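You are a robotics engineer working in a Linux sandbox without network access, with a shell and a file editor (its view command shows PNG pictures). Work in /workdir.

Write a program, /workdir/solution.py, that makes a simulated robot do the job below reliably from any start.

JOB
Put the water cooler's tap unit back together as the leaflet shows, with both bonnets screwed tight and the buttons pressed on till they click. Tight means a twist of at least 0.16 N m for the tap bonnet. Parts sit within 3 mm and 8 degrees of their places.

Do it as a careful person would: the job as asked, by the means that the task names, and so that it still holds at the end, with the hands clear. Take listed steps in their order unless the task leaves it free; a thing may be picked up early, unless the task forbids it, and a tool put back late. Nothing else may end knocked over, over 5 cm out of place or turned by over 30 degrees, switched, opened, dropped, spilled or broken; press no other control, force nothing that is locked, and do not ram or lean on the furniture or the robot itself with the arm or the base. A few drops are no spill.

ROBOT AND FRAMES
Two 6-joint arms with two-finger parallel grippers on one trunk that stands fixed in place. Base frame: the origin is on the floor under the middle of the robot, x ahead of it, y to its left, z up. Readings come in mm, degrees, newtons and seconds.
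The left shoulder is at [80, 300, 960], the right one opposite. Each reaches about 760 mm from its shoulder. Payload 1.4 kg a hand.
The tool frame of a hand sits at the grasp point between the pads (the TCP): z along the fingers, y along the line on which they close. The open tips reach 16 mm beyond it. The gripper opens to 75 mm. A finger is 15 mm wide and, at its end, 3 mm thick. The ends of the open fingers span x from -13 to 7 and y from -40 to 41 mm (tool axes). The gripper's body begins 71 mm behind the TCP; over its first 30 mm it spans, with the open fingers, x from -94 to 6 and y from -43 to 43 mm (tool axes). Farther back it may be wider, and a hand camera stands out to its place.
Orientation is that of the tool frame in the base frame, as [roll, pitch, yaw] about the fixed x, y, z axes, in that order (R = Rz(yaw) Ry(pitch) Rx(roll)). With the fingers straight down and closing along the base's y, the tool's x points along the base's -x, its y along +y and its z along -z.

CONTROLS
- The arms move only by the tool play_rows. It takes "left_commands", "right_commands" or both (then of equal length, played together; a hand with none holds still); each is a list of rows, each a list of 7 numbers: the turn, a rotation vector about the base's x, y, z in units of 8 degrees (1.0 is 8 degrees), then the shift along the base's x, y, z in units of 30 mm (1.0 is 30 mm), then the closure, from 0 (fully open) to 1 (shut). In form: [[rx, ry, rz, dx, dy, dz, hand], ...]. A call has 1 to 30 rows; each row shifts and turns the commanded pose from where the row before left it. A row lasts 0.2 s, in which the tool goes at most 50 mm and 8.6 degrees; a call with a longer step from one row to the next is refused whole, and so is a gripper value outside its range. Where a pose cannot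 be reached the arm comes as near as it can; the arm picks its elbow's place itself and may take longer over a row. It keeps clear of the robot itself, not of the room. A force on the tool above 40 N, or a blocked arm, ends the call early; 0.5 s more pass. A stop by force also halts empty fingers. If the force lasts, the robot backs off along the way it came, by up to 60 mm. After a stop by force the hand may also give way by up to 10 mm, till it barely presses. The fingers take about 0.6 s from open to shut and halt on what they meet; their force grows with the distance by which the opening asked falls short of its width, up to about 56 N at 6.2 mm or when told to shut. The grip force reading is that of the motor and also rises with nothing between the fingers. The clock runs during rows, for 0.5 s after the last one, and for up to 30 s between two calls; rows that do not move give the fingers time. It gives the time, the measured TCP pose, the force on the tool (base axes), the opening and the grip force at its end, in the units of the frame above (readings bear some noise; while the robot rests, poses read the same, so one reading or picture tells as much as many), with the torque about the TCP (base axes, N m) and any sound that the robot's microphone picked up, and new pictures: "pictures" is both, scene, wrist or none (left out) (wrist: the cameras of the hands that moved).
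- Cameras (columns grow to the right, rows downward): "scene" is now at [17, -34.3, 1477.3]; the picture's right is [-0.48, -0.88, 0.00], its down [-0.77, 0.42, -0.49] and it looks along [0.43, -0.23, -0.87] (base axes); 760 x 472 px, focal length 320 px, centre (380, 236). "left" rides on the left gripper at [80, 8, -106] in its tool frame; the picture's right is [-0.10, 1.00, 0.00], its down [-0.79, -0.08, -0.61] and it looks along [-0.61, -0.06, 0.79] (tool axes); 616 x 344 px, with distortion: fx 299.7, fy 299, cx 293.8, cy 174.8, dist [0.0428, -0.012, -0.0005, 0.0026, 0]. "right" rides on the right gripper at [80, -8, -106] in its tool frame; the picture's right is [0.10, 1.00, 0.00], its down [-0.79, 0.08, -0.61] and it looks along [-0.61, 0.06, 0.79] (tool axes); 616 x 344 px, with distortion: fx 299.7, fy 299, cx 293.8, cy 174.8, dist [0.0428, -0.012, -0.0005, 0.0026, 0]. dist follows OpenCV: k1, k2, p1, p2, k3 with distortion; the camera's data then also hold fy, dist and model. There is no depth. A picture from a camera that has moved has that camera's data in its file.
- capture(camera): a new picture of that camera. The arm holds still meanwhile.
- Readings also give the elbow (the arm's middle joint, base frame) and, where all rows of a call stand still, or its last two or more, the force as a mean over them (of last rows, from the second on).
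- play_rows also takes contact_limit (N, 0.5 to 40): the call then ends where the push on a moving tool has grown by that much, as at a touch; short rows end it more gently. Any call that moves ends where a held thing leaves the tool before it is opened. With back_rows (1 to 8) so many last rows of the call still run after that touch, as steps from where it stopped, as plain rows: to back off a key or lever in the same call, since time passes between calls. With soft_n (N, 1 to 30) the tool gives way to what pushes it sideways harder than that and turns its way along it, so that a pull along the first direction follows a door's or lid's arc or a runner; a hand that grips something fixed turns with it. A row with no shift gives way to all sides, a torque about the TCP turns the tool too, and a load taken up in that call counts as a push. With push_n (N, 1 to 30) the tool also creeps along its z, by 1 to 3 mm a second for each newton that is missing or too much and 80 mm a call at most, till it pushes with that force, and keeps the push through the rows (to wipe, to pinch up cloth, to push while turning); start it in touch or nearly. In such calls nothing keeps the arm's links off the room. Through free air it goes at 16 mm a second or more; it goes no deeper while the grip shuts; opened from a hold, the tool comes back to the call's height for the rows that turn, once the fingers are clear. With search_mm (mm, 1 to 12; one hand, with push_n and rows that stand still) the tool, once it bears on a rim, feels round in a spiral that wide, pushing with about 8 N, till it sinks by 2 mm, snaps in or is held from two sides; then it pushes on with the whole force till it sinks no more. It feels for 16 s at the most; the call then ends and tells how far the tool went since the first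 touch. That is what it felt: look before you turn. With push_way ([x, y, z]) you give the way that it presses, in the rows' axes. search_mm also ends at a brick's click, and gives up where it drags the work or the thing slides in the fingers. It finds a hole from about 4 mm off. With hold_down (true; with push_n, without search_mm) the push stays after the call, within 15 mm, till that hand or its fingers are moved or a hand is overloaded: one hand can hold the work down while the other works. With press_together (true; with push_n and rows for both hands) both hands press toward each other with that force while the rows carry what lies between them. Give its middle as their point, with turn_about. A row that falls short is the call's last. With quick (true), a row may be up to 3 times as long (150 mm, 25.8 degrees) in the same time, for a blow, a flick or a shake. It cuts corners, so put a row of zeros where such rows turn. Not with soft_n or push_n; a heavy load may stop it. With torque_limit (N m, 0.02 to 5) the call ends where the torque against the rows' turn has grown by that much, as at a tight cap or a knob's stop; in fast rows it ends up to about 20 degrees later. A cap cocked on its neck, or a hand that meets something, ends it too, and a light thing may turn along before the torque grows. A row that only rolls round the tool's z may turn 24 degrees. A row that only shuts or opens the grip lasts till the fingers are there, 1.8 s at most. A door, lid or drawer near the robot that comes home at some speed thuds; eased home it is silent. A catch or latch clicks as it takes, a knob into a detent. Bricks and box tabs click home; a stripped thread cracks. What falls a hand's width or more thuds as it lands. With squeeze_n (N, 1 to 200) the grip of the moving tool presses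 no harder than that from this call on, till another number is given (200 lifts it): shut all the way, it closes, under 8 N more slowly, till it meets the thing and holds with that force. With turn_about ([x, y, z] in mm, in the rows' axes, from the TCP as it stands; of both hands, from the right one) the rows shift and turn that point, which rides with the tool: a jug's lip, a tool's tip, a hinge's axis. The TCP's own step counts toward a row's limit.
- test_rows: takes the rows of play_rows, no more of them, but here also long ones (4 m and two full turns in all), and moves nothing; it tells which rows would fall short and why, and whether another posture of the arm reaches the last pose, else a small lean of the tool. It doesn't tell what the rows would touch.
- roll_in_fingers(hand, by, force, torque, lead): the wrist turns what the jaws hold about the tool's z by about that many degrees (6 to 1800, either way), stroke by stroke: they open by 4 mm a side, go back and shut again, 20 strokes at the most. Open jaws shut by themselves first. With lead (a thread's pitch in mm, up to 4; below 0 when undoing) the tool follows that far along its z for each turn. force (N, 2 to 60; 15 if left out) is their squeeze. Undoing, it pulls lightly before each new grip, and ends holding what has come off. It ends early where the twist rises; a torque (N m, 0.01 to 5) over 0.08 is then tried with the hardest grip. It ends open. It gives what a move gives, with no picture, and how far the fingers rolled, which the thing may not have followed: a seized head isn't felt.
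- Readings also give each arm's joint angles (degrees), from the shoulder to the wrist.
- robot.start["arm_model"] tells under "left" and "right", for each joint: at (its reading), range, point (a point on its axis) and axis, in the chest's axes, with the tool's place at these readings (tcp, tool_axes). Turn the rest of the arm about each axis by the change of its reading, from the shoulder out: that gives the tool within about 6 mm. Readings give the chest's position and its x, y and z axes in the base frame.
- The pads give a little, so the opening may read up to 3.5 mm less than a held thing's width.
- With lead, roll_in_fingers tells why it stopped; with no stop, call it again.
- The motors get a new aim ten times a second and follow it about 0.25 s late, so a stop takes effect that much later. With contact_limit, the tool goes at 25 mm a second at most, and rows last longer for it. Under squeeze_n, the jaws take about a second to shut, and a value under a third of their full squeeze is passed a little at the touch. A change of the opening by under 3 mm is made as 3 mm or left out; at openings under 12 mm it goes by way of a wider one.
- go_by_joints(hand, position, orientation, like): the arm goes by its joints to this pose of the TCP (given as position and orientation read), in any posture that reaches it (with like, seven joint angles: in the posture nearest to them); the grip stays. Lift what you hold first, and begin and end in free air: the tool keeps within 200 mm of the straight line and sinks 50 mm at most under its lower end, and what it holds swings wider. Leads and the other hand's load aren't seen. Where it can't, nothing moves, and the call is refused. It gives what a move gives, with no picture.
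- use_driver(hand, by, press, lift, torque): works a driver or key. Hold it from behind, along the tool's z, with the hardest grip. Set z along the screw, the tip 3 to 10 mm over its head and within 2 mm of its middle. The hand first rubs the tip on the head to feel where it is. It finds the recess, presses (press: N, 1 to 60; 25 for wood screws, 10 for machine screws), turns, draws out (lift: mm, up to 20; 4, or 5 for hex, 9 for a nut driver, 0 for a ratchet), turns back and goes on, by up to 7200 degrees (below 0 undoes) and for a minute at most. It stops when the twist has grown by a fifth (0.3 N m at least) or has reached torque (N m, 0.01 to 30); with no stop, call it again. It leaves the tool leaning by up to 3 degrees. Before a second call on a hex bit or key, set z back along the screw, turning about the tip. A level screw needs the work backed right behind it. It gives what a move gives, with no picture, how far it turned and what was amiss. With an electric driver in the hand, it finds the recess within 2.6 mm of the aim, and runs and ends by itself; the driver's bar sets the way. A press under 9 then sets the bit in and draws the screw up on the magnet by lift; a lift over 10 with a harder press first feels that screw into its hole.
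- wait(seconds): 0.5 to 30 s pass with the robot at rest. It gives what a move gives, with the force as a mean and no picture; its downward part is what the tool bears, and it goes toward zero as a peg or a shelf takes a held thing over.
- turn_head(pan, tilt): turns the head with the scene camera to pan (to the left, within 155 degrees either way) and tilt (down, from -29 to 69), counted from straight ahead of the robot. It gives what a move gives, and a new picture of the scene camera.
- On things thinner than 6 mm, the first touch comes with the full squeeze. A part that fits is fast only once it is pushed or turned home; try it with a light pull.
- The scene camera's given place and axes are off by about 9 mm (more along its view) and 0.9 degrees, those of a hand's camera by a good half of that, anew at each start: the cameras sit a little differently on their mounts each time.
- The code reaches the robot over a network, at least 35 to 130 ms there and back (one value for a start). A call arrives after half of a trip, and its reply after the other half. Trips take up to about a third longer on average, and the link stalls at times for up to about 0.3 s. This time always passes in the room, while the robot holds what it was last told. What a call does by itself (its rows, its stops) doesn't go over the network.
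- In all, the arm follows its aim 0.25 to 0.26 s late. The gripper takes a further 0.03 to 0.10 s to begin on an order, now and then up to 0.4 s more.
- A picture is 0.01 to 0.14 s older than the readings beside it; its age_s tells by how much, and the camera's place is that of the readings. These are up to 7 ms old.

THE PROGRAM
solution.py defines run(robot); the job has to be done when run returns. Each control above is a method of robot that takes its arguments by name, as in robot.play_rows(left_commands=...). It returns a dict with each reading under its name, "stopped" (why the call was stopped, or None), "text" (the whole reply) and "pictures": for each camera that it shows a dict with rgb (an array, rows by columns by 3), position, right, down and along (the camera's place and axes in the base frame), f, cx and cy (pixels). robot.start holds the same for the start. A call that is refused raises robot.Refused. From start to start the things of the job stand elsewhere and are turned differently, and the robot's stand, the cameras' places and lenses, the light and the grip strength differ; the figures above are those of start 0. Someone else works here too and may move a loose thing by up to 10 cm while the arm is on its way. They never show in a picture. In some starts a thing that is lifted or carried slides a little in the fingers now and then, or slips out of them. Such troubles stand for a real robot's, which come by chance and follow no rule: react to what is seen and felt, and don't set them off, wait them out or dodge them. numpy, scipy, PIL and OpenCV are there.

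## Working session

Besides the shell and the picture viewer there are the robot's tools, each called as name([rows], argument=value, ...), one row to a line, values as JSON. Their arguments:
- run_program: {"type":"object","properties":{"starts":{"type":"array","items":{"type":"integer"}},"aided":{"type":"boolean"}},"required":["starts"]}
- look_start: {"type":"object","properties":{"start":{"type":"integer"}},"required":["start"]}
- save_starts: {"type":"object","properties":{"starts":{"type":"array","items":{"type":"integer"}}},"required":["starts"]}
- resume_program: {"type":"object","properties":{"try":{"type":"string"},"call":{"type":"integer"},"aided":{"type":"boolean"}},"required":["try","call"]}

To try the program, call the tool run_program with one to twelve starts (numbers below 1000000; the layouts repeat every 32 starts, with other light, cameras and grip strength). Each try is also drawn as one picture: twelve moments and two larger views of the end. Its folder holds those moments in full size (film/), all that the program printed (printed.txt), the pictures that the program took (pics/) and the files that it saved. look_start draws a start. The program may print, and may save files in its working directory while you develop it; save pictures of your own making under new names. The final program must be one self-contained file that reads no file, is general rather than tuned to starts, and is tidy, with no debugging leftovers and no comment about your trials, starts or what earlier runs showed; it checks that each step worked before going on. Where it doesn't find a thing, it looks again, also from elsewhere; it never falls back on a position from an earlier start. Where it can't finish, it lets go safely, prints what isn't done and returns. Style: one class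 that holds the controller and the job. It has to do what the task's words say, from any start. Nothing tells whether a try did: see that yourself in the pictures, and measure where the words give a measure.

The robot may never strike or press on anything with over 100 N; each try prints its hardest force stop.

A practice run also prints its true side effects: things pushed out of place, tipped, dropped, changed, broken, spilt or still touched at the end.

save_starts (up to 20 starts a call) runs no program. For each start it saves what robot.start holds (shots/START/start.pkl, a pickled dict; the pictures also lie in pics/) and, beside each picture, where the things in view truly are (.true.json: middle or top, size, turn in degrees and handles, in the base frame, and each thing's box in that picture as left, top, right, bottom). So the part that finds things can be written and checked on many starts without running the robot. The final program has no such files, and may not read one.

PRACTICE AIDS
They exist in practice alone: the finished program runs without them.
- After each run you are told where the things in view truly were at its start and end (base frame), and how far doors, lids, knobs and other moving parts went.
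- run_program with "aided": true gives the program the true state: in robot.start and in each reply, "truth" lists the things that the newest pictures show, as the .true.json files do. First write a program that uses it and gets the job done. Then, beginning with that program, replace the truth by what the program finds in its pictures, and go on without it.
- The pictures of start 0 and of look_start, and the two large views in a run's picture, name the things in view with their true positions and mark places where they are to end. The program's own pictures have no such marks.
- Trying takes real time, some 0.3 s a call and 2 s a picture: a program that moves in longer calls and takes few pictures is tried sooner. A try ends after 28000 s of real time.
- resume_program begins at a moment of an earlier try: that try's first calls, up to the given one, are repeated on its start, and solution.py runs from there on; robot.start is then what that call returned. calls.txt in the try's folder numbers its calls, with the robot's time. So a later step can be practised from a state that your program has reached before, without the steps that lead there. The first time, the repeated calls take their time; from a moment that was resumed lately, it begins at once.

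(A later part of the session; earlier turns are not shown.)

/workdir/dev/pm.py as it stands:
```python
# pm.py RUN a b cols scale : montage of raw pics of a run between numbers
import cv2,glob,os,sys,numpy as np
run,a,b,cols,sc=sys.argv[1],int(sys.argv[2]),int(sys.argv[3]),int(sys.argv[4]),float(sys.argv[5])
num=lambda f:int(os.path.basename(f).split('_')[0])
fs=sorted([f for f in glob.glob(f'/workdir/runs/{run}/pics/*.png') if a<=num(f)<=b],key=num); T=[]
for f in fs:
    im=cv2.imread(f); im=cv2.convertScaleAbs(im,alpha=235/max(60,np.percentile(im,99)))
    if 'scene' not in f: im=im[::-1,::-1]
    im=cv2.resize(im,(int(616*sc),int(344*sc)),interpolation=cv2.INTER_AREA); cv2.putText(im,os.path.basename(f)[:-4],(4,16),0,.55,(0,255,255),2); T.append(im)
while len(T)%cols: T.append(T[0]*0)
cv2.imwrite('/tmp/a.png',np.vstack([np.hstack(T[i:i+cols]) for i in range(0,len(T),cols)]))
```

View /workdir/runs/051_start510/film.png

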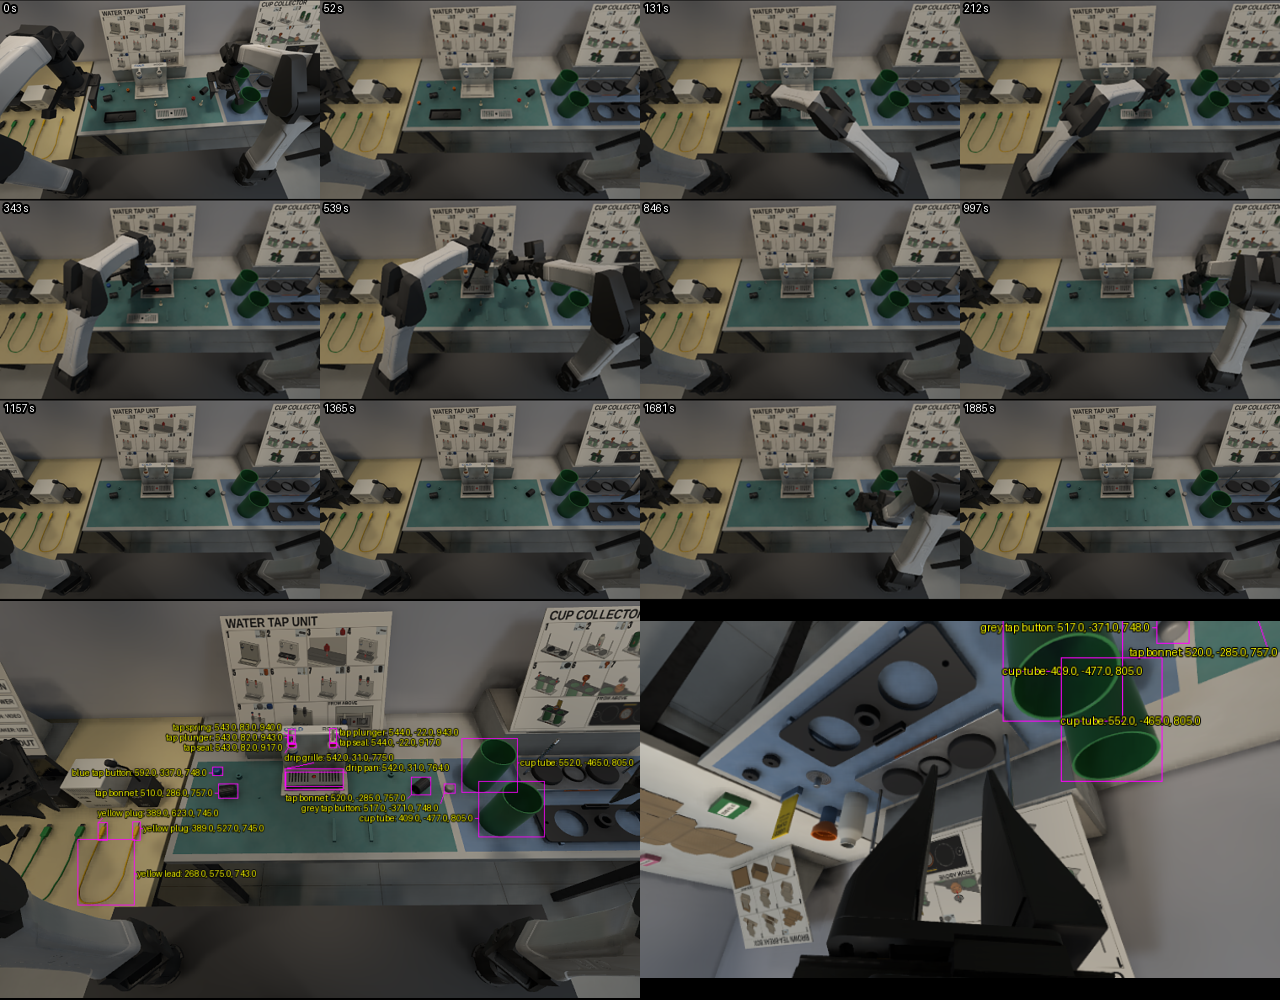

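```bash
cd /workdir; cat runs/051_start510/printed.txt | cut -c1-100 | uniq -c; ls runs/051_start510/pics | grep png | sort -n | awk -F_ '$1>380' | tr '\n' ' ' | sed 's/.png//g; s/_left/L/g; s/_right/R/g; s/_scene/S/g'; echo; cat src/e_find.py
```

```text
      1 Trouble: the spring slipped out
      1 Trouble: the spring has moved
      1 Trouble: the fingers missed the spring
      3 Trouble: the spring has moved
      1 Trouble: found no way to grasp the spring and seat it
      7 Trouble: the spring has moved
      1 Trouble: the fingers missed the spring
      4 Trouble: the spring has moved
      1 Trouble: the fingers missed the spring
      1 Not done: spring, bonnet, bonnet, blue button, grey button
387L 391L 394L 395R 398L 399R 406L 407R 410L 411R 417R 421R 423R 430R 433R 438L 439R 445L 446R 460L 461R 464L 465R 471L 473L 475L 482L 491L 492R 498L 504L 508L 510L 522L 523R 527S 529L 531L 533L 536R 538R 542L 545L 547L 550R 554L 556L 558L 565L 569L 572L 573R 587L 588R 591L 592R 597R 600R 602R 608R 611S 614R 616R 618R 620R 624R 627S 630R 632R 634R 636R 641R 643R 650R 652S 655R 657R 659R 661R 663R 665R 667R 669R 671R 676R 683R 686R 688R 698S 701R 703R 705R 707R 711R 714R 719R 721R 724R 736S 739R 741R 743R 745R 747R 749R 751R 753R 755R 757R 761R 763S 766R 768R 770R 772R 774R 778R 780R 787R 789R 791R 794S 797R 799R 801R 803R 807R 809R 811R 819S 822R 824R 826R 828R 833R 835R 837R 843R 846R 848R 862S 865R 867R 869R 871R 875R 881R 885R 887R 889S 892R 894R 896R 898R 900R 902R 904R 906R 908R 914R 920R 922R 926R 

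    # ------------------------------------------------------------ finding things

    def find_mat(self, view):
        """Places the mat where its outline holds the most teal. Returns whether its edges fit there."""
        x, y = np.mgrid[0:1000:4, -800:800:4]
        pixels = self.pixels(view, np.dstack([x, y, np.full(x.shape, TABLE)])).reshape(*x.shape, 2)
        red, green, blue = np.moveaxis(sample(np.log(view.rgb.astype(np.float32) + 5), pixels), -1, 0)
        teal = (green - red > 0.2) & (np.abs(blue - green) < 0.6 * (green - red))
        size = np.ptp(MAT.corners, axis=0)[1::-1] / 4
        score = cv2.blur(teal.astype(np.float32), tuple(size.round().astype(int)), borderType=cv2.BORDER_CONSTANT)
        best = np.unravel_index(score.argmax(), x.shape)
        frame = shift(x[best] - MAT.middle[0], y[best], TABLE)
        self.put(self.mat, None, frame, (0, 0, 0.05), (12, 12, 0))
        self.put(self.unit, self.mat, frame, (0, 0, 0.1), (0.4, 0.4, 0))
        return score.max() > 0.3 and self.fit([view], [self.unit, self.mat], 0.6, 4) >= 0.6

    def chart(self, view, floor=0):
        """Keeps a picture for searching: its camera's place over the mat, and what it shows at a floor's height."""
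        mat, cells = self.where(self.mat), CHART + floor * Z
        view.back, view.lens, view.floor = inverse(self.where(view.camera)) @ mat, self.lens(view), floor
        pixels = self.pixels(view, carry(mat, cells)).reshape(*CHART.shape[:2], 2)
        free = in_picture(view.lens, pixels[1::3, 1::3], 3)
        free[free] = ~self.covered(view, carry(mat, cells[1::3, 1::3][free]))
        free = cv2.erode(free.astype(np.uint8), None)
        free = cv2.resize(free, CHART.shape[1::-1], interpolation=cv2.INTER_NEAREST) > 0
        red, green, blue = cv2.split(np.log(cv2.GaussianBlur(view.rgb.astype(np.float32), (0, 0), 0.7) + 5))
        view.colours = cv2.merge([(red + green + blue) / 3, red - green, blue - (red + green) / 2])
        view.chart = sample(view.colours, pixels)
        on_mat = free & (np.abs(CHART - MAT.middle) < np.ptp(MAT.corners, axis=0) / 2 + 20 * Z).all(2)
        if on_mat.sum() > 300:
            view.camera.teal = np.median(view.chart[on_mat], axis=0)
        view.colours, view.chart = view.colours - view.camera.teal, view.chart - view.camera.teal
        sight = inverse(view.back)[:3, 3] - cells
        view.weight = free * unit(sight)[..., 2] ** 4 * 1e5 / (sight ** 2).sum(2)
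        return view

    @staticmethod
    def colour_misfit(colours, part):
        *colour, spread = COLOURS[part.name]
        return (((colours - np.float32(colour)) / np.float32([0.5, spread, spread])) ** 2).sum(-1)

    def candidates(self, views, part, rest, allowed):
        """Poses at which the part's footprint has its colour and stands out from what is round it."""
        weight = sum(view.weight for view in views)
        chart = sum(view.chart * view.weight[..., None] for view in views)
        chart = (chart / (weight[..., None] + 1e-9)).astype(np.float32)
        half, lying = int(part.model.radius / CELL) + 6, abs(rest[2, 2]) < 0.9
        yaws = np.arange(0, 180, 6 if part.model.radius > 50 else 20 if lying else 180) * DEG
        scores, seen = [], (weight > 0).astype(np.float32)
        for yaw in yaws:
            footprint = np.zeros((2 * half + 1,) * 2, np.float32)
            corners = carry(turn(Z * yaw) @ rest, part.model.corners)[:, 1::-1] / CELL + half
            cv2.fillConvexPoly(footprint, cv2.convexHull(corners.round().astype(np.int32)), 1)
            margin = cv2.dilate(footprint, None, iterations=5) - cv2.dilate(footprint, None)
            kernels = cv2.erode(footprint, None), margin
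            inside, around = (cv2.filter2D(chart, -1, k) / (cv2.filter2D(seen, -1, k)[..., None] + 1) for k in kernels)
            contrast = np.linalg.norm((inside - around) * np.float32([0.6, 1, 1]), axis=2)
            scores.append(np.sqrt(contrast) / (1 + self.colour_misfit(inside, part) / 8))
        score, best = np.max(scores, axis=0) * allowed * seen, np.argmax(scores, axis=0)
        peaks = np.argwhere((score == cv2.dilate(score, None, iterations=5)) & (score > 0))
        peaks = peaks[np.argsort(-score[tuple(peaks.T)])[:12]]
        return [shift(*CHART[i, k, :2]) @ turn(Z * (yaws[best[i, k]] + flip)) @ rest
                for i, k in peaks for flip in (0, np.pi)[:1 + lying]]

    def verify(self, views, part, frame, stages=((2.0, 3, 2), (0.7, 3, 1))):
        """Slides a pose to where the part's edges fit all pictures best. Gives its merit and that pose.

        Each stage has a stride, a number of strides to either side and a blur. A plain sighting has a merit over 1.
        """
        model = part.model
        inner = np.vstack([0.55 * piece.corners + 0.45 * piece.middle for piece in model.pieces])
        turns = (-1, -0.5, 0, 0.5, 1) if abs(frame[2, 2]) < 0.9 or model.radius > 50 else (0,)
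        for stride, count, blur in stages:
            middle, span = carry(frame, model.middle), range(-count, count + 1)
            steps = np.array(list(product(turns, span, span))) * [3 / model.radius, 1, 1] * stride
            merits, total, misfit, reach = np.zeros(len(steps)), 0.15, 0, int(stride * count / CELL)
            cells = tuple(slice(max(index - reach, 0), index + reach + 1) for index in chart_cell(middle))
            for view in sorted(views, key=lambda view: -view.weight[cells].max())[:5]:
                weight, placed = np.sqrt(view.weight[cells].max()), view.back @ frame
                if not weight:
                    break
                marks = outline(model, view.lens, placed, max(2, model.radius / 10))
                marks = subset(marks, ~hidden(model.walls, inverse(placed)[:3, 3], marks.points, -0.25))
                pixels, ahead = (project(view.lens, carry(placed, marks.points + k * marks.way)) for k in (0, 0.1))
                bins = np.round(azimuth((ahead - pixels).T) * 8 / np.pi + 4).astype(int) % 8
                camera = shift(*-middle) @ inverse(view.back)
                moves = pixel_rates(view.lens, camera, carry(frame, marks.points) - middle)[..., 2:5] @ steps.T
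                spots = (pixels + 0.5 + moves.transpose(2, 0, 1)).astype(int).clip(0, view.lens.size - 1)
                merits += weight * self.blurred_maps(view, blur)[bins, spots[..., 1], spots[..., 0]].mean(1, float)
                colour = np.median(sample(view.colours, project(view.lens, carry(placed, inner))), axis=0)
                misfit += weight * min(self.colour_misfit(colour, part), 12 if len(views) > 1 else 30)
                total += weight
            yaw, dx, dy = steps[merits.argmax()]
            frame = shift(*middle + [dx, dy, 0]) @ turn(Z * yaw) @ shift(*-middle) @ frame
        return merits.max() / (total + misfit / 8) / (0.035 if model.radius > 50 else 0.06), frame

    def search_area(self, floor):
        """Cells of the chart where a lost part may lie: on the free table, or on a higher floor in the drip tray."""
        coarse = CHART[::2, ::2].reshape(-1, 3)
        if floor:
            allowed = (np.abs(carry(inverse(self.local(self.unit)), coarse))[:, :2] < (40, 90)).all(1)
        else:
            taken = np.array([bounds(inverse(self.where(self.mat)) @ self.where(thing), piece.corners)
                              for thing in self.things if thing.known for piece in thing.model.pieces])
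            free = np.all([distances(box[None], coarse)[0] > 5 for box in taken], axis=0)
            allowed = free & (coarse[:, 0] > TABLE_EDGE)
        return allowed.reshape(CHART[::2, ::2].shape[:2]).repeat(2, 0).repeat(2, 1)

    def locate(self, views, part, rests):
        """Looks for a part in charted pictures. Gives the two likeliest poses, each after its merit."""
        part.known, part.lead, floor = False, 0, views[0].floor
        allowed = self.search_area(floor)
        found = [self.verify(views, part, frame)
                 for rest in rests for frame in self.candidates(views, part, rest, allowed)]
        if max((merit for merit, _ in found), default=0) < 1.6 and part.model.radius < 30:
            tiles = CHART[8::17, 8::17][cv2.dilate(allowed.astype(np.uint8), None, iterations=8)[8::17, 8::17] > 0]
            likely = [carry(frame, part.model.middle) for _, frame in sorted(found, key=lambda match: -match[0])[:6]]
            for rest in rests if floor else rests[:1]:
                lying = abs(rest[2, 2]) < 0.9
                spots = likely if lying and not floor else tiles
                for (x, y, _), yaw in product(spots, range(0, 360, 30 if lying else 360)):
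                    rough = self.verify(views, part, shift(x, y) @ turn(Z * yaw * DEG) @ rest, ((2.5, 7, 2),))[1]
                    found.append(self.verify(views, part, rough, ((0.8, 3, 1),)))
        best = []
        for merit, frame in sorted(found, key=lambda match: -match[0]):
            middle = carry(frame, part.model.middle)
            cell, misses = chart_cell(middle), sum(np.linalg.norm(middle - miss) < 12 for miss in part.misses)
            if allowed[cell] and merit > 0.45 and misses < 3 and len(best) < 2:
                best.append((merit, self.where(self.mat) @ frame))
                cv2.circle(allowed.view(np.uint8), (int(cell[1]), int(cell[0])), 15, 0, -1)
        return best

    def lay(self, part, frame, turns, shifts):
        """Believes that a part lies on the table at this pose."""
        middle = carry(inverse(self.where(self.mat)) @ frame, part.model.middle)
        self.put(part, self.mat, frame, (0, 0, turns), (shifts, shifts, 0.3), middle)

    def confirm(self, view, part, frame, rests):
        """Tries a part's ways of lying round a likely place on a fresh picture. Returns whether one fits."""
        spot, options = carry(frame, part.model.middle) * [1, 1, 0] + TABLE * Z, [frame]
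        for rest in rests:
            yaws = range(0, 360, 30) if abs(rest[2, 2]) < 0.9 else (0,)
            options += [shift(*spot) @ turn(Z * yaw * DEG) @ rest for yaw in yaws if part.model.radius < 50]
        supports = []
        for option in options:
            self.lay(part, option, 10, 5)
            supports.append(self.fit([view], [part], np.inf))
        self.lay(part, options[np.argmax(supports)], 10, 5)
        if part.kind == 'grille' or view.floor:
            self.loosen(part, (6, 6, 0), (0, 0, 4 if part.kind == 'grille' else 2))
        need = self.least_support(part) + 0.12
        fits = self.fit([view], [part], need, 3) >= need
        others = [self.middle(other) for other in self.parts
                  if other.known and other.parent is self.mat and other is not part]
        part.known = (fits and self.verify([view], part, self.local(part), ((0.7, 1, 1),))[0] > 0.9
                      and all(np.linalg.norm(self.middle(part) - other) > 8 for other in others))
        return part.known

    def bottom(self, part):
        """Height of a part's lowest point over the table."""
        return carry(self.where(part), part.model.corners)[:, 2].min() - TABLE

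    def middle(self, thing):
        return carry(self.where(thing), thing.model.middle)
```

```bash
cd /workdir; export OMP_NUM_THREADS=1 OPENBLAS_NUM_THREADS=1; rm -f /tmp/a.png; python3 dev/pm.py 051_start510 597 643 3 0.9; awk '$2>800 && $2<900' runs/051_start510/calls.txt | tr '\n' ';'
```

```text
456 800.5 s play_rows;457 800.6 s capture;458 803.9 s play_rows;459 804.9 s play_rows;460 805.7 s play_rows;461 805.8 s capture;462 808.0 s play_rows;463 808.1 s capture;464 809.6 s play_rows;465 810.4 s play_rows;466 811.2 s play_rows;467 812.6 s play_rows;468 813.6 s play_rows;469 814.8 s play_rows;470 817.0 s play_rows;471 823.0 s play_rows;472 824.4 s play_rows;473 829.9 s play_rows;474 834.5 s play_rows;475 834.6 s capture;476 834.9 s capture;477 841.2 s play_rows;478 845.8 s play_rows;479 846.9 s turn_head;480 851.6 s play_rows;481 851.7 s capture;482 853.6 s play_rows;483 853.7 s capture;484 855.0 s play_rows;485 855.1 s capture;486 862.3 s play_rows;487 868.0 s play_rows;488 868.1 s capture;489 872.6 s play_rows;490 872.6 s capture;491 880.1 s play_rows;492 884.5 s play_rows;493 890.0 s play_rows;494 890.1 s capture;495 893.0 s play_rows;496 893.1 s capture;497 895.6 s play_rows;498 895.7 s capture;
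```

View /tmp/a.png

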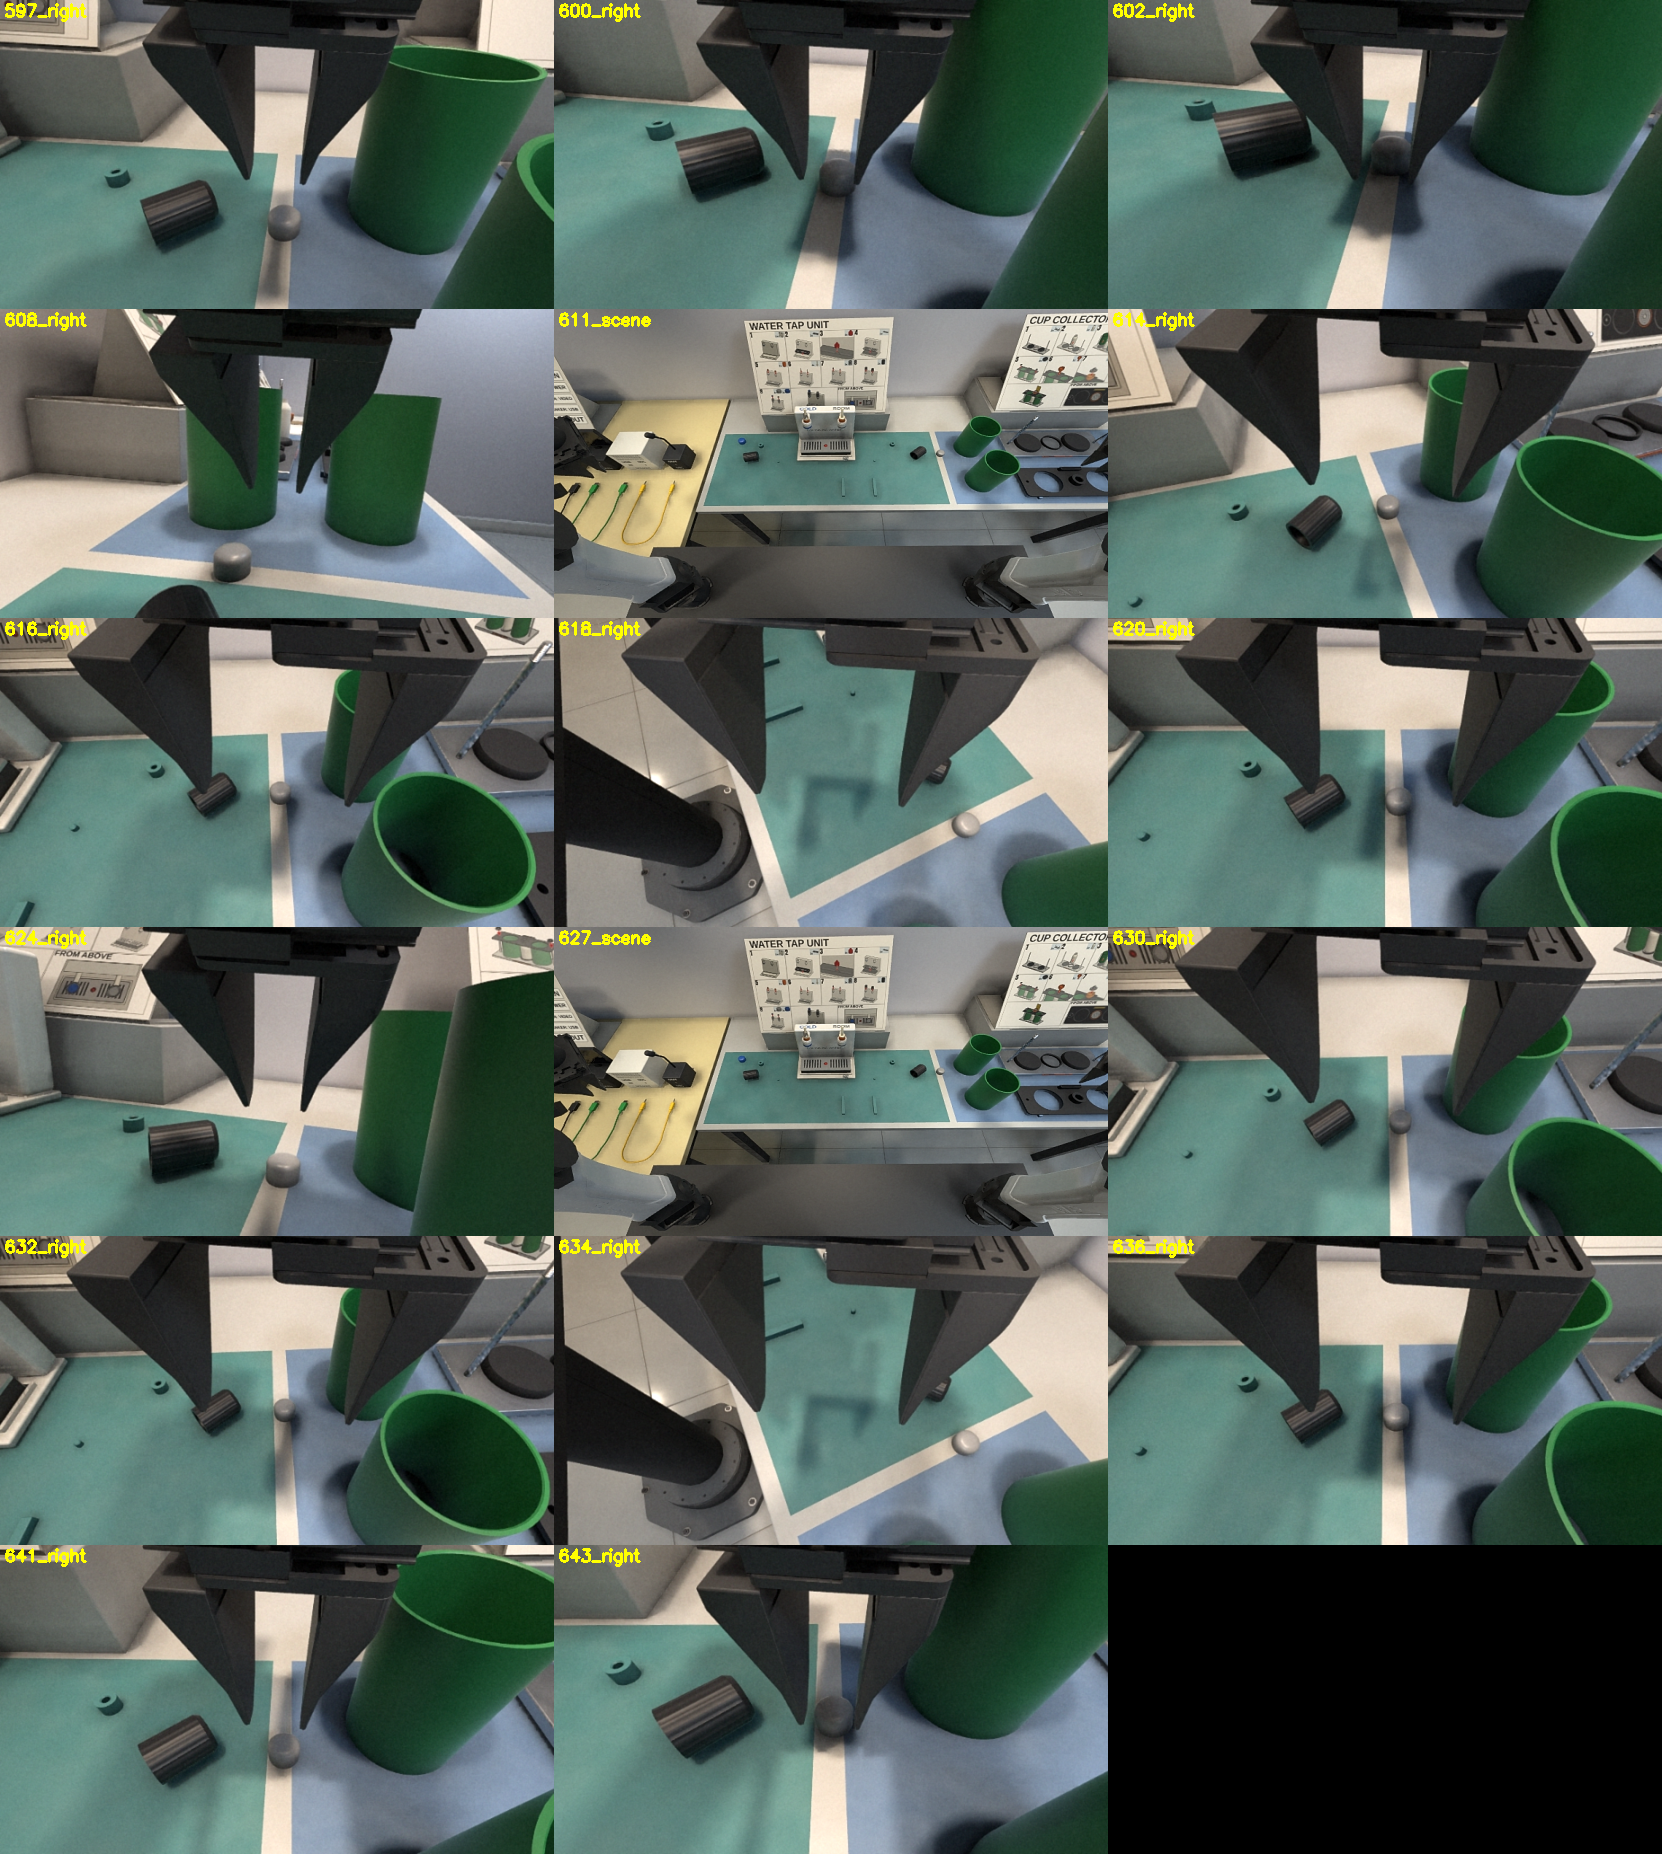

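```bash
cd /workdir; export OMP_NUM_THREADS=1 OPENBLAS_NUM_THREADS=1; rm -f /tmp/a.png; python3 dev/pm.py 051_start510 471 592 4 0.7
```

```text
(no output)
```

View /tmp/a.png

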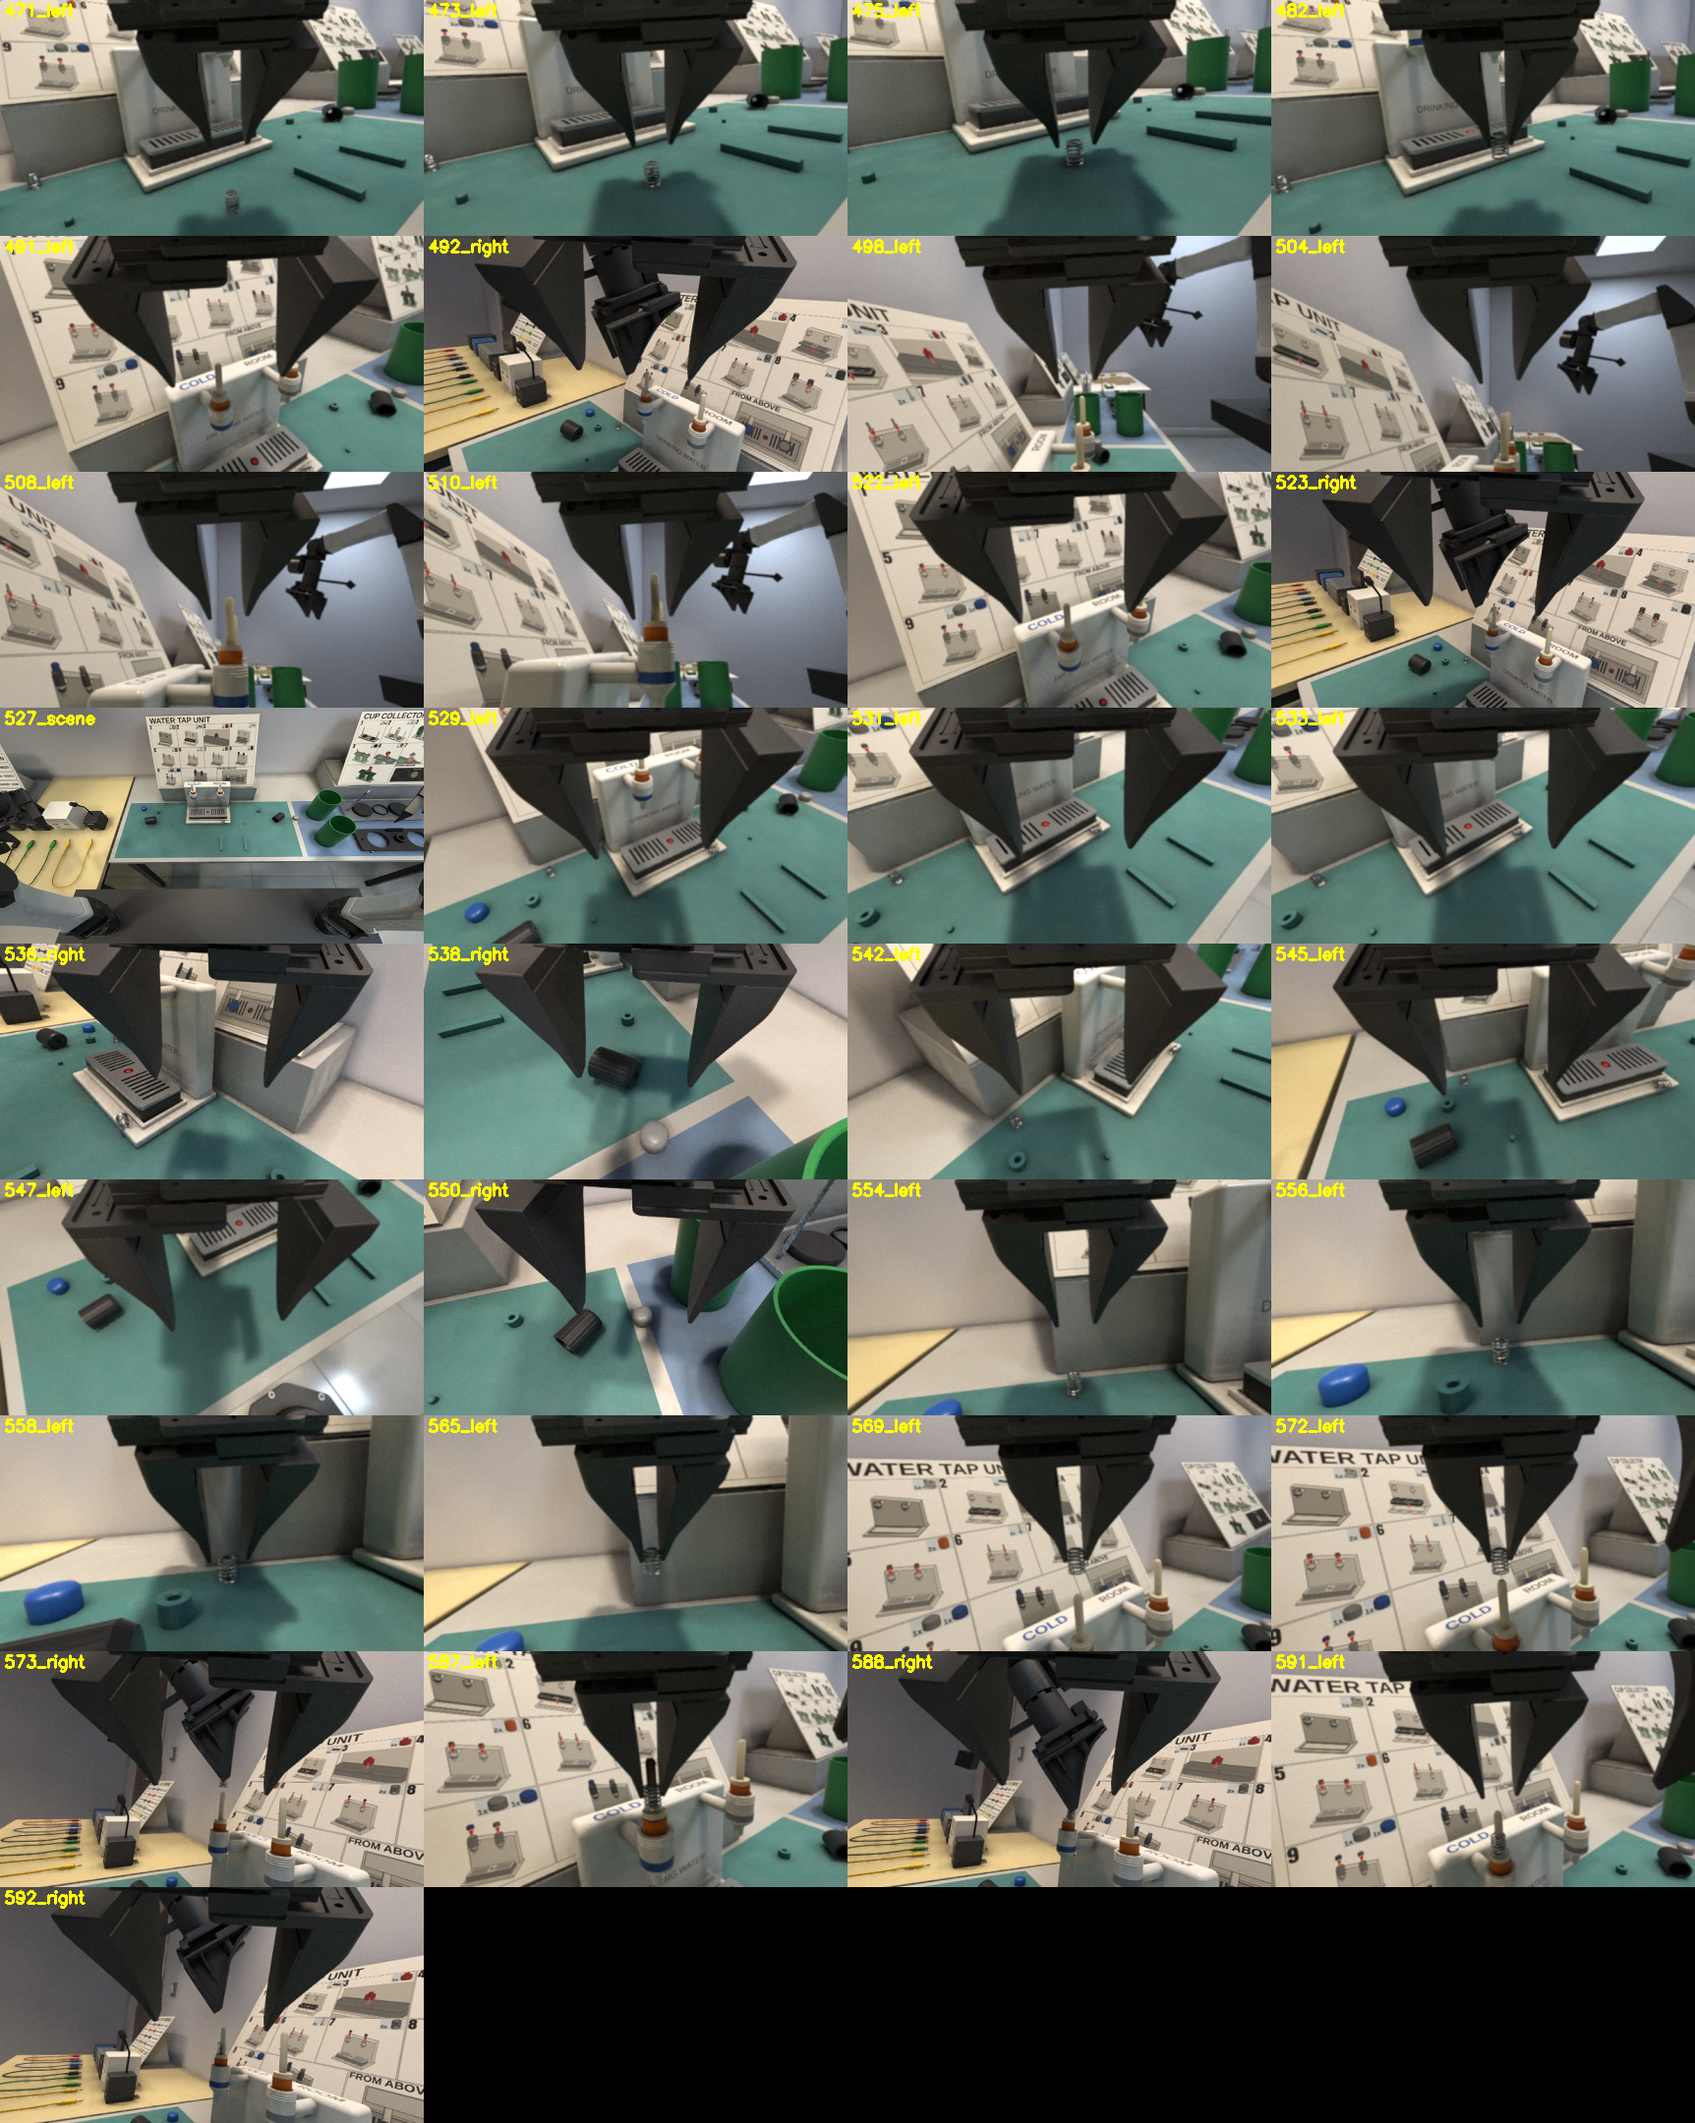

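```bash
cd /workdir; cat dev/lib.py; cat dev/x_dev.py | head -120; ls -t dev/*.py /tmp/*.py | head -24; for d in runs/04[0-9]_*; do n=$(ls $d | grep -c '^v.*pkl'); [ $n -gt 0 ] && echo -n "$(basename $d):$n "; done; nproc
```

```text
import sys,pickle,time
sys.path.insert(0,'/workdir/dev')
from mont import load,mont,bright
import numpy as np
np.set_printoptions(precision=2,suppress=True,linewidth=220)
def source(*names): return ''.join(open('/workdir/src/'+n+'.py').read() for n in names)
def overlay(view,fits,sc=2,flip=True):
    import cv2
    im=cv2.resize(bright(view.rgb),None,fx=sc,fy=sc,interpolation=cv2.INTER_CUBIC)
    for pixels,normals,offsets,left,strength in fits:
        for p,n,o,l,s in zip(pixels,normals,offsets,left,strength):
            c=(0,255,0) if abs(l)<.8 and s>1.6 else (255,0,255) if s>1.6 else (255,160,0)
            u=((p+n*(o-l)+.5)*sc-.5); cv2.circle(im,tuple((u*8).astype(int).tolist()),8 if sc<3 else 12,c,-1,cv2.LINE_AA,3)
    return np.ascontiguousarray(im[::-1,::-1]) if flip and view.camera.name!='scene' else im
def plot(Y,w=1500,h=300,labels=None,lim=None,grid=0.5):
    import cv2
    Y=np.array(Y,float); im=np.full((h,w,3),255,np.uint8); lo,hi=lim or (np.nanmin(Y),np.nanmax(Y))
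    fy=lambda v:int(h-14-(v-lo)/(hi-lo+1e-9)*(h-24)); fx=lambda i:int(40+i*(w-50)/max(1,len(Y)-1))
    for g in np.arange(np.ceil(lo/grid)*grid,hi,grid): cv2.line(im,(40,fy(g)),(w,fy(g)),(210,210,210),1); cv2.putText(im,f'{g:.1f}',(2,fy(g)+4),0,.4,(0,0,0),1)
    C=[(255,0,0),(0,160,0),(0,0,255),(230,160,0),(200,0,200),(0,190,190),(0,0,0)]
    for k in range(Y.shape[1]):
        P=np.array([(fx(i),fy(v)) for i,v in enumerate(Y[:,k])]); cv2.polylines(im,[P],False,C[k%7],1,cv2.LINE_AA)
        for p in P: cv2.circle(im,tuple(p.tolist()),2,C[k%7],-1)
    for i,l in enumerate(labels or []): cv2.putText(im,l,(fx(i)-3,h-2),0,.4,(0,0,0),1)
    return im
def job_source(*extra):
    import os
    from hook import hook
    return hook(source('a_geom','b_models','c_see','d_move','e_find','e_plan','f_job'))+'\n'+''.join(open('/workdir/dev/'+e+'.py').read() for e in ('x_dev',)+extra)
import pickle,time,os,sys,traceback,glob
np.set_printoptions(precision=1,suppress=True,linewidth=220,legacy='1.25')
NAMES={'drip pan':'pan','drip float':'float','drip grille':'grille','tap seal':'seal','tap plunger':'plunger','tap spring':'spring','tap bonnet':'bonnet','blue tap button':'blue','grey tap button':'grey','cooler tap unit':'unit'}
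KEEP=False; LOG=[None]; DEPTH=[0]; SIX=np.array([57.3,57.3,57.3,1,1,1])
def log(*a):
    if LOG[0] is None: LOG[0]=open('dev.txt','w')
    print(' '*DEPTH[0],*a,file=LOG[0],flush=True)
class Wrap:
    def __init__(s,robot,n=0): s.r=robot; s.start=robot.start; s.Refused=robot.Refused; s.n=n; s.truth=list(robot.start.get('truth',[])); s.log=[]; s.lags=[]; s.last=robot.start; s.seen={}
    def __getattr__(s,k):
        f=getattr(s.r,k)
        def g(**a):
            try: r=f(**a)
            except s.Refused as e: log('REFUSED',k,e); raise
            s.n+=1
            if s.n>2400: raise TimeoutError('too many calls')
            if r.get('truth') and r.get('pictures'):
                s.truth=r['truth']
            if 'time_s' in r: s.last=r
            s.log.append((s.n,k,a,{q:v for q,v in r.items() if q not in('pictures','arm_model')}))
            odd=[l for l in r.get('text','').split('\n') if l and not l.startswith(('left','right','time_s','chest','head pan','taken','truth','stops so far'))]
            if odd and k not in('capture','turn_head'): log('!#%d'%s.n,' | '.join(odd)[:200])
            return r
        return g
def truth_frame(t):
    k=NAMES[t['name']]; c=np.array(t['centre'],float); yaw=t.get('yaw',0)*DEG
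    if k=='unit': return shift(*c[:2],740)@turn(Z*(yaw+np.pi/2))@shift(-16.5)
    if k=='bonnet' and abs(t.get('tilt',0))>45: return shift(*c)@turn(Z*yaw)@turn(-Y*np.pi/2)@shift(z=-23)
    return shift(c[0],c[1],t['foot_top_z'][0])@turn(Z*(yaw+np.pi/2)*(k in('pan','grille')))
class Dev(TapUnitJob):
    shots=None; note=''
    def open_view(s,name,picture):
        v=super().open_view(name,picture); v.fits=[]; v.n=s.robot.n; v.note=s.note
        if s.shots is None: s.shots=[]
        s.flush(); s.shots.append(v)
        if KEEP: pickle.dump(dict(name=name,picture=picture,job=s.freeze(),truth=s.robot.truth,note=s.note),open('v%04d.pkl'%v.n,'wb'))
        return v
    def flush(s,keep=1):
        if not keep: pickle.dump(s.robot.log,open('log.pkl','wb')); pickle.dump(s.robot.lags,open('lags.pkl','wb'))
        while s.shots and len(s.shots)>keep:
            v=s.shots.pop(0); g=235/max(60,np.percentile(v.rgb[::4,::4],99))
            im=cv2.resize(cv2.convertScaleAbs(v.rgb,alpha=float(g)),None,fx=2,fy=2,interpolation=cv2.INTER_CUBIC)
            for pixels,normals,offsets,left,strength,ok in {f[-1][:4]:f for f in sorted(v.fits,key=lambda f:float(f[-1].split(':')[1]))}.values():
                for u,l,st in zip((((pixels+normals*(offsets-left)[:,None]+.5)*2-.5)*8).astype(int).tolist(),left,strength):
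                    cv2.circle(im,u,7,(0,255,0) if abs(l)<.8 and st>1.6 else (255,0,255) if st>1.6 else (255,160,0),-1,cv2.LINE_AA,3)
            if v.camera.name!='scene': im=np.ascontiguousarray(im[::-1,::-1])
            cv2.putText(im,'%d %s %s %s'%(v.n,v.camera.name,v.note,' '.join(f[-1] for f in v.fits))[:110],(6,24),0,.7,(255,255,0),2)
            cv2.imwrite('o%04d.jpg'%v.n,im[...,::-1],[1,85])
    def report_fit(s,views,group,traces,owners,pixels,normals,offsets,left,strength,support):
        for view in views:
            k=np.array([t[0] is view for t in traces])[owners]
            if k.any(): view.fits.append((pixels[k],normals[k],offsets[k],left[k],strength[k],'%s:%.2f'%(group[0].name[:4],min(.99,np.mean((abs(left[k])<.8)&(strength[k]>1.6))))))
    def freeze(s):
        return pickle.dumps({k:v for k,v in vars(s).items() if k not in('robot','shots','reply')})
    def checkpoint(s,tag):
        open('ck_%s.pkl'%tag,'wb').write(pickle.dumps((s.robot.n,s.freeze()))); log('CHECKPOINT',tag,'call',s.robot.n,'t',s.robot.last.get('time_s'),'cpu %.0f'%time.process_time())
    def sd(s,thing,rel=None,at=(0,0,0)):
        J=s.twists(thing)-s.twists(rel); p=carry(s.where(thing),at); J=np.vstack([J[:3]/DEG,J[3:]-skew(p)@J[:3]]); return np.sqrt(np.diag(J@s.doubt@J.T).clip(0))
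    def true_of(s,p):
        c=carry(s.where(p),p.model.middle); T=[t for t in s.robot.truth if NAMES.get(t['name'])==p.name.split()[0]]
        if not T: return ''
        t=min(T,key=lambda t:np.linalg.norm(t['centre']-c)); U=[t for t in s.robot.truth if t['name']=='cooler tap unit']; u=(s.where(s.unit)-truth_frame(U[0]))[:3,3] if U and np.linalg.norm((c-s.where(s.unit)[:3,3])[:2])<80 else 0
        return 'd%s t%s'%(c-t['centre']-u,t.get('tilt'))
    def state_of(s,p):
        F=inverse(s.where(s.unit))@s.where(p); return '%s@%s %s ax%s y%.1f %s'%(p.name,p.parent.name,F[:3,3],F[:2,2]/DEG,azimuth(F[:3,0])/DEG,s.true_of(p))
    def study(s,part,hands,guide=None,pivots=False):
        r=super().study(part,hands,guide,pivots); V=s.shots[-len(hands):]
        log('#%d'%V[-1].n,' '.join(v.camera.name[0].upper()+' '+' '.join(f[-1][:2]+f[-1][-2:] for f in v.fits if f[-1][:4]!='fing') for v in V),'' if r else 'UNSEEN',s.state_of(part)); return r
    def force(s,h): r=s.reply; return 'F%s T%s op %.1f'%(np.array(r[h.name+'_force']),np.array2string(np.array(r[h.name+'_torque']),precision=2),h.opening)
    def settle(s,hand,goal,about=(0,0,0),allowed=(1,1,1.5,.7,.7,1),tries=8,**o):
        n=s.robot.n; DEPTH[0]+=100; r=super().settle(hand,goal,about,allowed,tries,**o); DEPTH[0]-=100
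        if s.robot.n>n: log('settle',s.robot.n-n,s.miss(hand,goal,about)*SIX,'' if r else 'FAIL')
        return r
    def follow(s,hand,path,learn=True,lead=0,**o):
        P=np.array([s.true_joints(hand),*path]); way=np.tanh(np.diff(P,axis=0)[-1]/(.03*DEG))*(np.ptp(P,axis=0)>.1*DEG); sag,fr,q0=hand.sag.copy(),hand.friction.copy(),hand.joints.copy()
        r=super().follow(hand,path,learn,lead,**o)
        s.robot.lags.append(dict(n=s.robot.n,hand=hand.name,way=way,learn=learn,done=r,span=np.ptp(P,axis=0),sag=sag,fr=fr,q0=q0,q=hand.joints.copy(),aim=backward(hand.shoulder,hand.command),err=P[-1]-s.true_joints(hand)))
        return r
    def nudge(s,hand,goal,about,allowed,**o):
        r=super().nudge(hand,goal,about,allowed,**o)
        if DEPTH[0]<100: log('nudge #%d'%s.robot.n,s.miss(hand,goal,about)*SIX,'h %.1f'%s.height(hand.move) if hand.held else '',s.force(hand))
        return r
    def press(s,hand,force,point,**o):
        r=super().press(hand,force,point,**o)
        if hand.held: log('press',force,'h %.1f'%s.height(hand.move),s.force(hand),s.sounds)
        return r
    def twist(s,hand,part,angle,step,limit):
        n=len(s.robot.log); r=super().twist(hand,part,angle,step,limit); q=s.robot.log[-2][3]; U=s.local(s.unit)
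        log('twist #%d %.0f of %.0f'%(s.robot.n,r[0]/DEG,angle/DEG),r[1],q[hand.name+'_force'],q[hand.name+'_torque'],'unit',U[:2,3],'%.1f'%(azimuth(U[:3,0])/DEG)); return r
    def find_way(s,hand,goal,wanted):
        t=time.process_time(); r=super().find_way(hand,goal,wanted)
        if not r or wanted<20 or time.process_time()-t>3: log('travel',hand.name,wanted,len(r) if r else 'NONE',s.links(hand,goal)[-1,:3,3],'%.0fs'%(time.process_time()-t))
        return r
    def locate(s,views,part,rests):
        r=super().locate(views,part,rests); log('locate',len(views),part.name,[(round(m,1),carry(f,part.model.middle).round().tolist()) for m,f in r]); return r
    def plan(s,parts,side):
        t=time.process_time(); m=super().plan(parts,side)
        if m.pull is not None: log('PLAN drag',m.part.name,m.hand.name,m.pull,'rating %.1f'%m.rating,(s.where(m.part)@m.hold)[:3,2],m.tip,'%.0fs'%(time.process_time()-t)); return m
        T=m.target
        log('PLAN',m.part.name,m.side,m.hand.name,'grasp',m.number,'lean',m.grasp.lean,'rating %.1f'%m.rating,'to',T[:3,3],T[:3,2],'%.0fs'%(time.process_time()-t)); return m
    def plan_strokes(s,part):
        r=super().plan_strokes(part); log('STROKES',r[0].name,r[1].lean,r[2]/DEG,r[3]/DEG); return r
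    def insist(s,c,trouble):
        if not c: log('TROUBLE #%d'%s.robot.n,trouble)
        super().insist(c,trouble)
    def install(s,name,side):
        s.note=name; s.checkpoint('%s%d'%(name.split()[0],side)); r=super().install(name,side); log('INSTALLED' if r else 'FAILED',name,side); return r
def _assemble(s,steps):
    keep=STEPS[:]; STEPS[:]=list(steps); TapUnitJob.run(s); STEPS[:]=keep
Dev.assemble=_assemble
def traced(name):
    base=getattr(TapUnitJob,name)
    def f(s,*a,**k):
        log('>',name,'#%d'%s.robot.n); DEPTH[0]+=1
        try: return base(s,*a,**k)
        finally: DEPTH[0]-=1
    setattr(Dev,name,f)
def _home(s,move):
    part=move.part; r=TapUnitJob.is_home(s,move); c=s.low_edge(move).T
    log('HOME' if r else 'NOTHOME',part.kind,'behind',c[0],'above',c[1],s.state_of(move.guide) if move.guide else ''); return r
/tmp/t1.py
/tmp/solution_051.py
dev/x_dev.py
/tmp/coil2.py
/tmp/coil.py
/tmp/t504.py
/tmp/solution_050.py
dev/x_e7.py
/tmp/rim.py
/tmp/hm.py
dev/held.py
/tmp/t.py
dev/offl.py
dev/tubecase.py
dev/mover.py
dev/moves.py
dev/surr.py
dev/pm.py
dev/lib.py
dev/build.py
dev/hook.py
dev/rays_of.py
dev/x_e4.py
dev/stripes.py
040_start19:387 040_start21:349 040_start22:533 042_start100:302 042_start49:302 042_start50:326 042_start55:332 042_start56:271 043_start100:41 044_start27:1011 044_start30:352 044_start51:1401 044_start54:353 044_start61:524 045_start59:366 045_start62:369 045_start83:481 047_start326:296 047_start329:292 048_start416:314 048_start417:297 048_start418:14 048_start419:309 048_start420:277 048_start423:15 048_start424:231 048_start426:289 048_start428:261 048_start429:856 048_start430:14 048_start432:14 049_start429:72 2
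```

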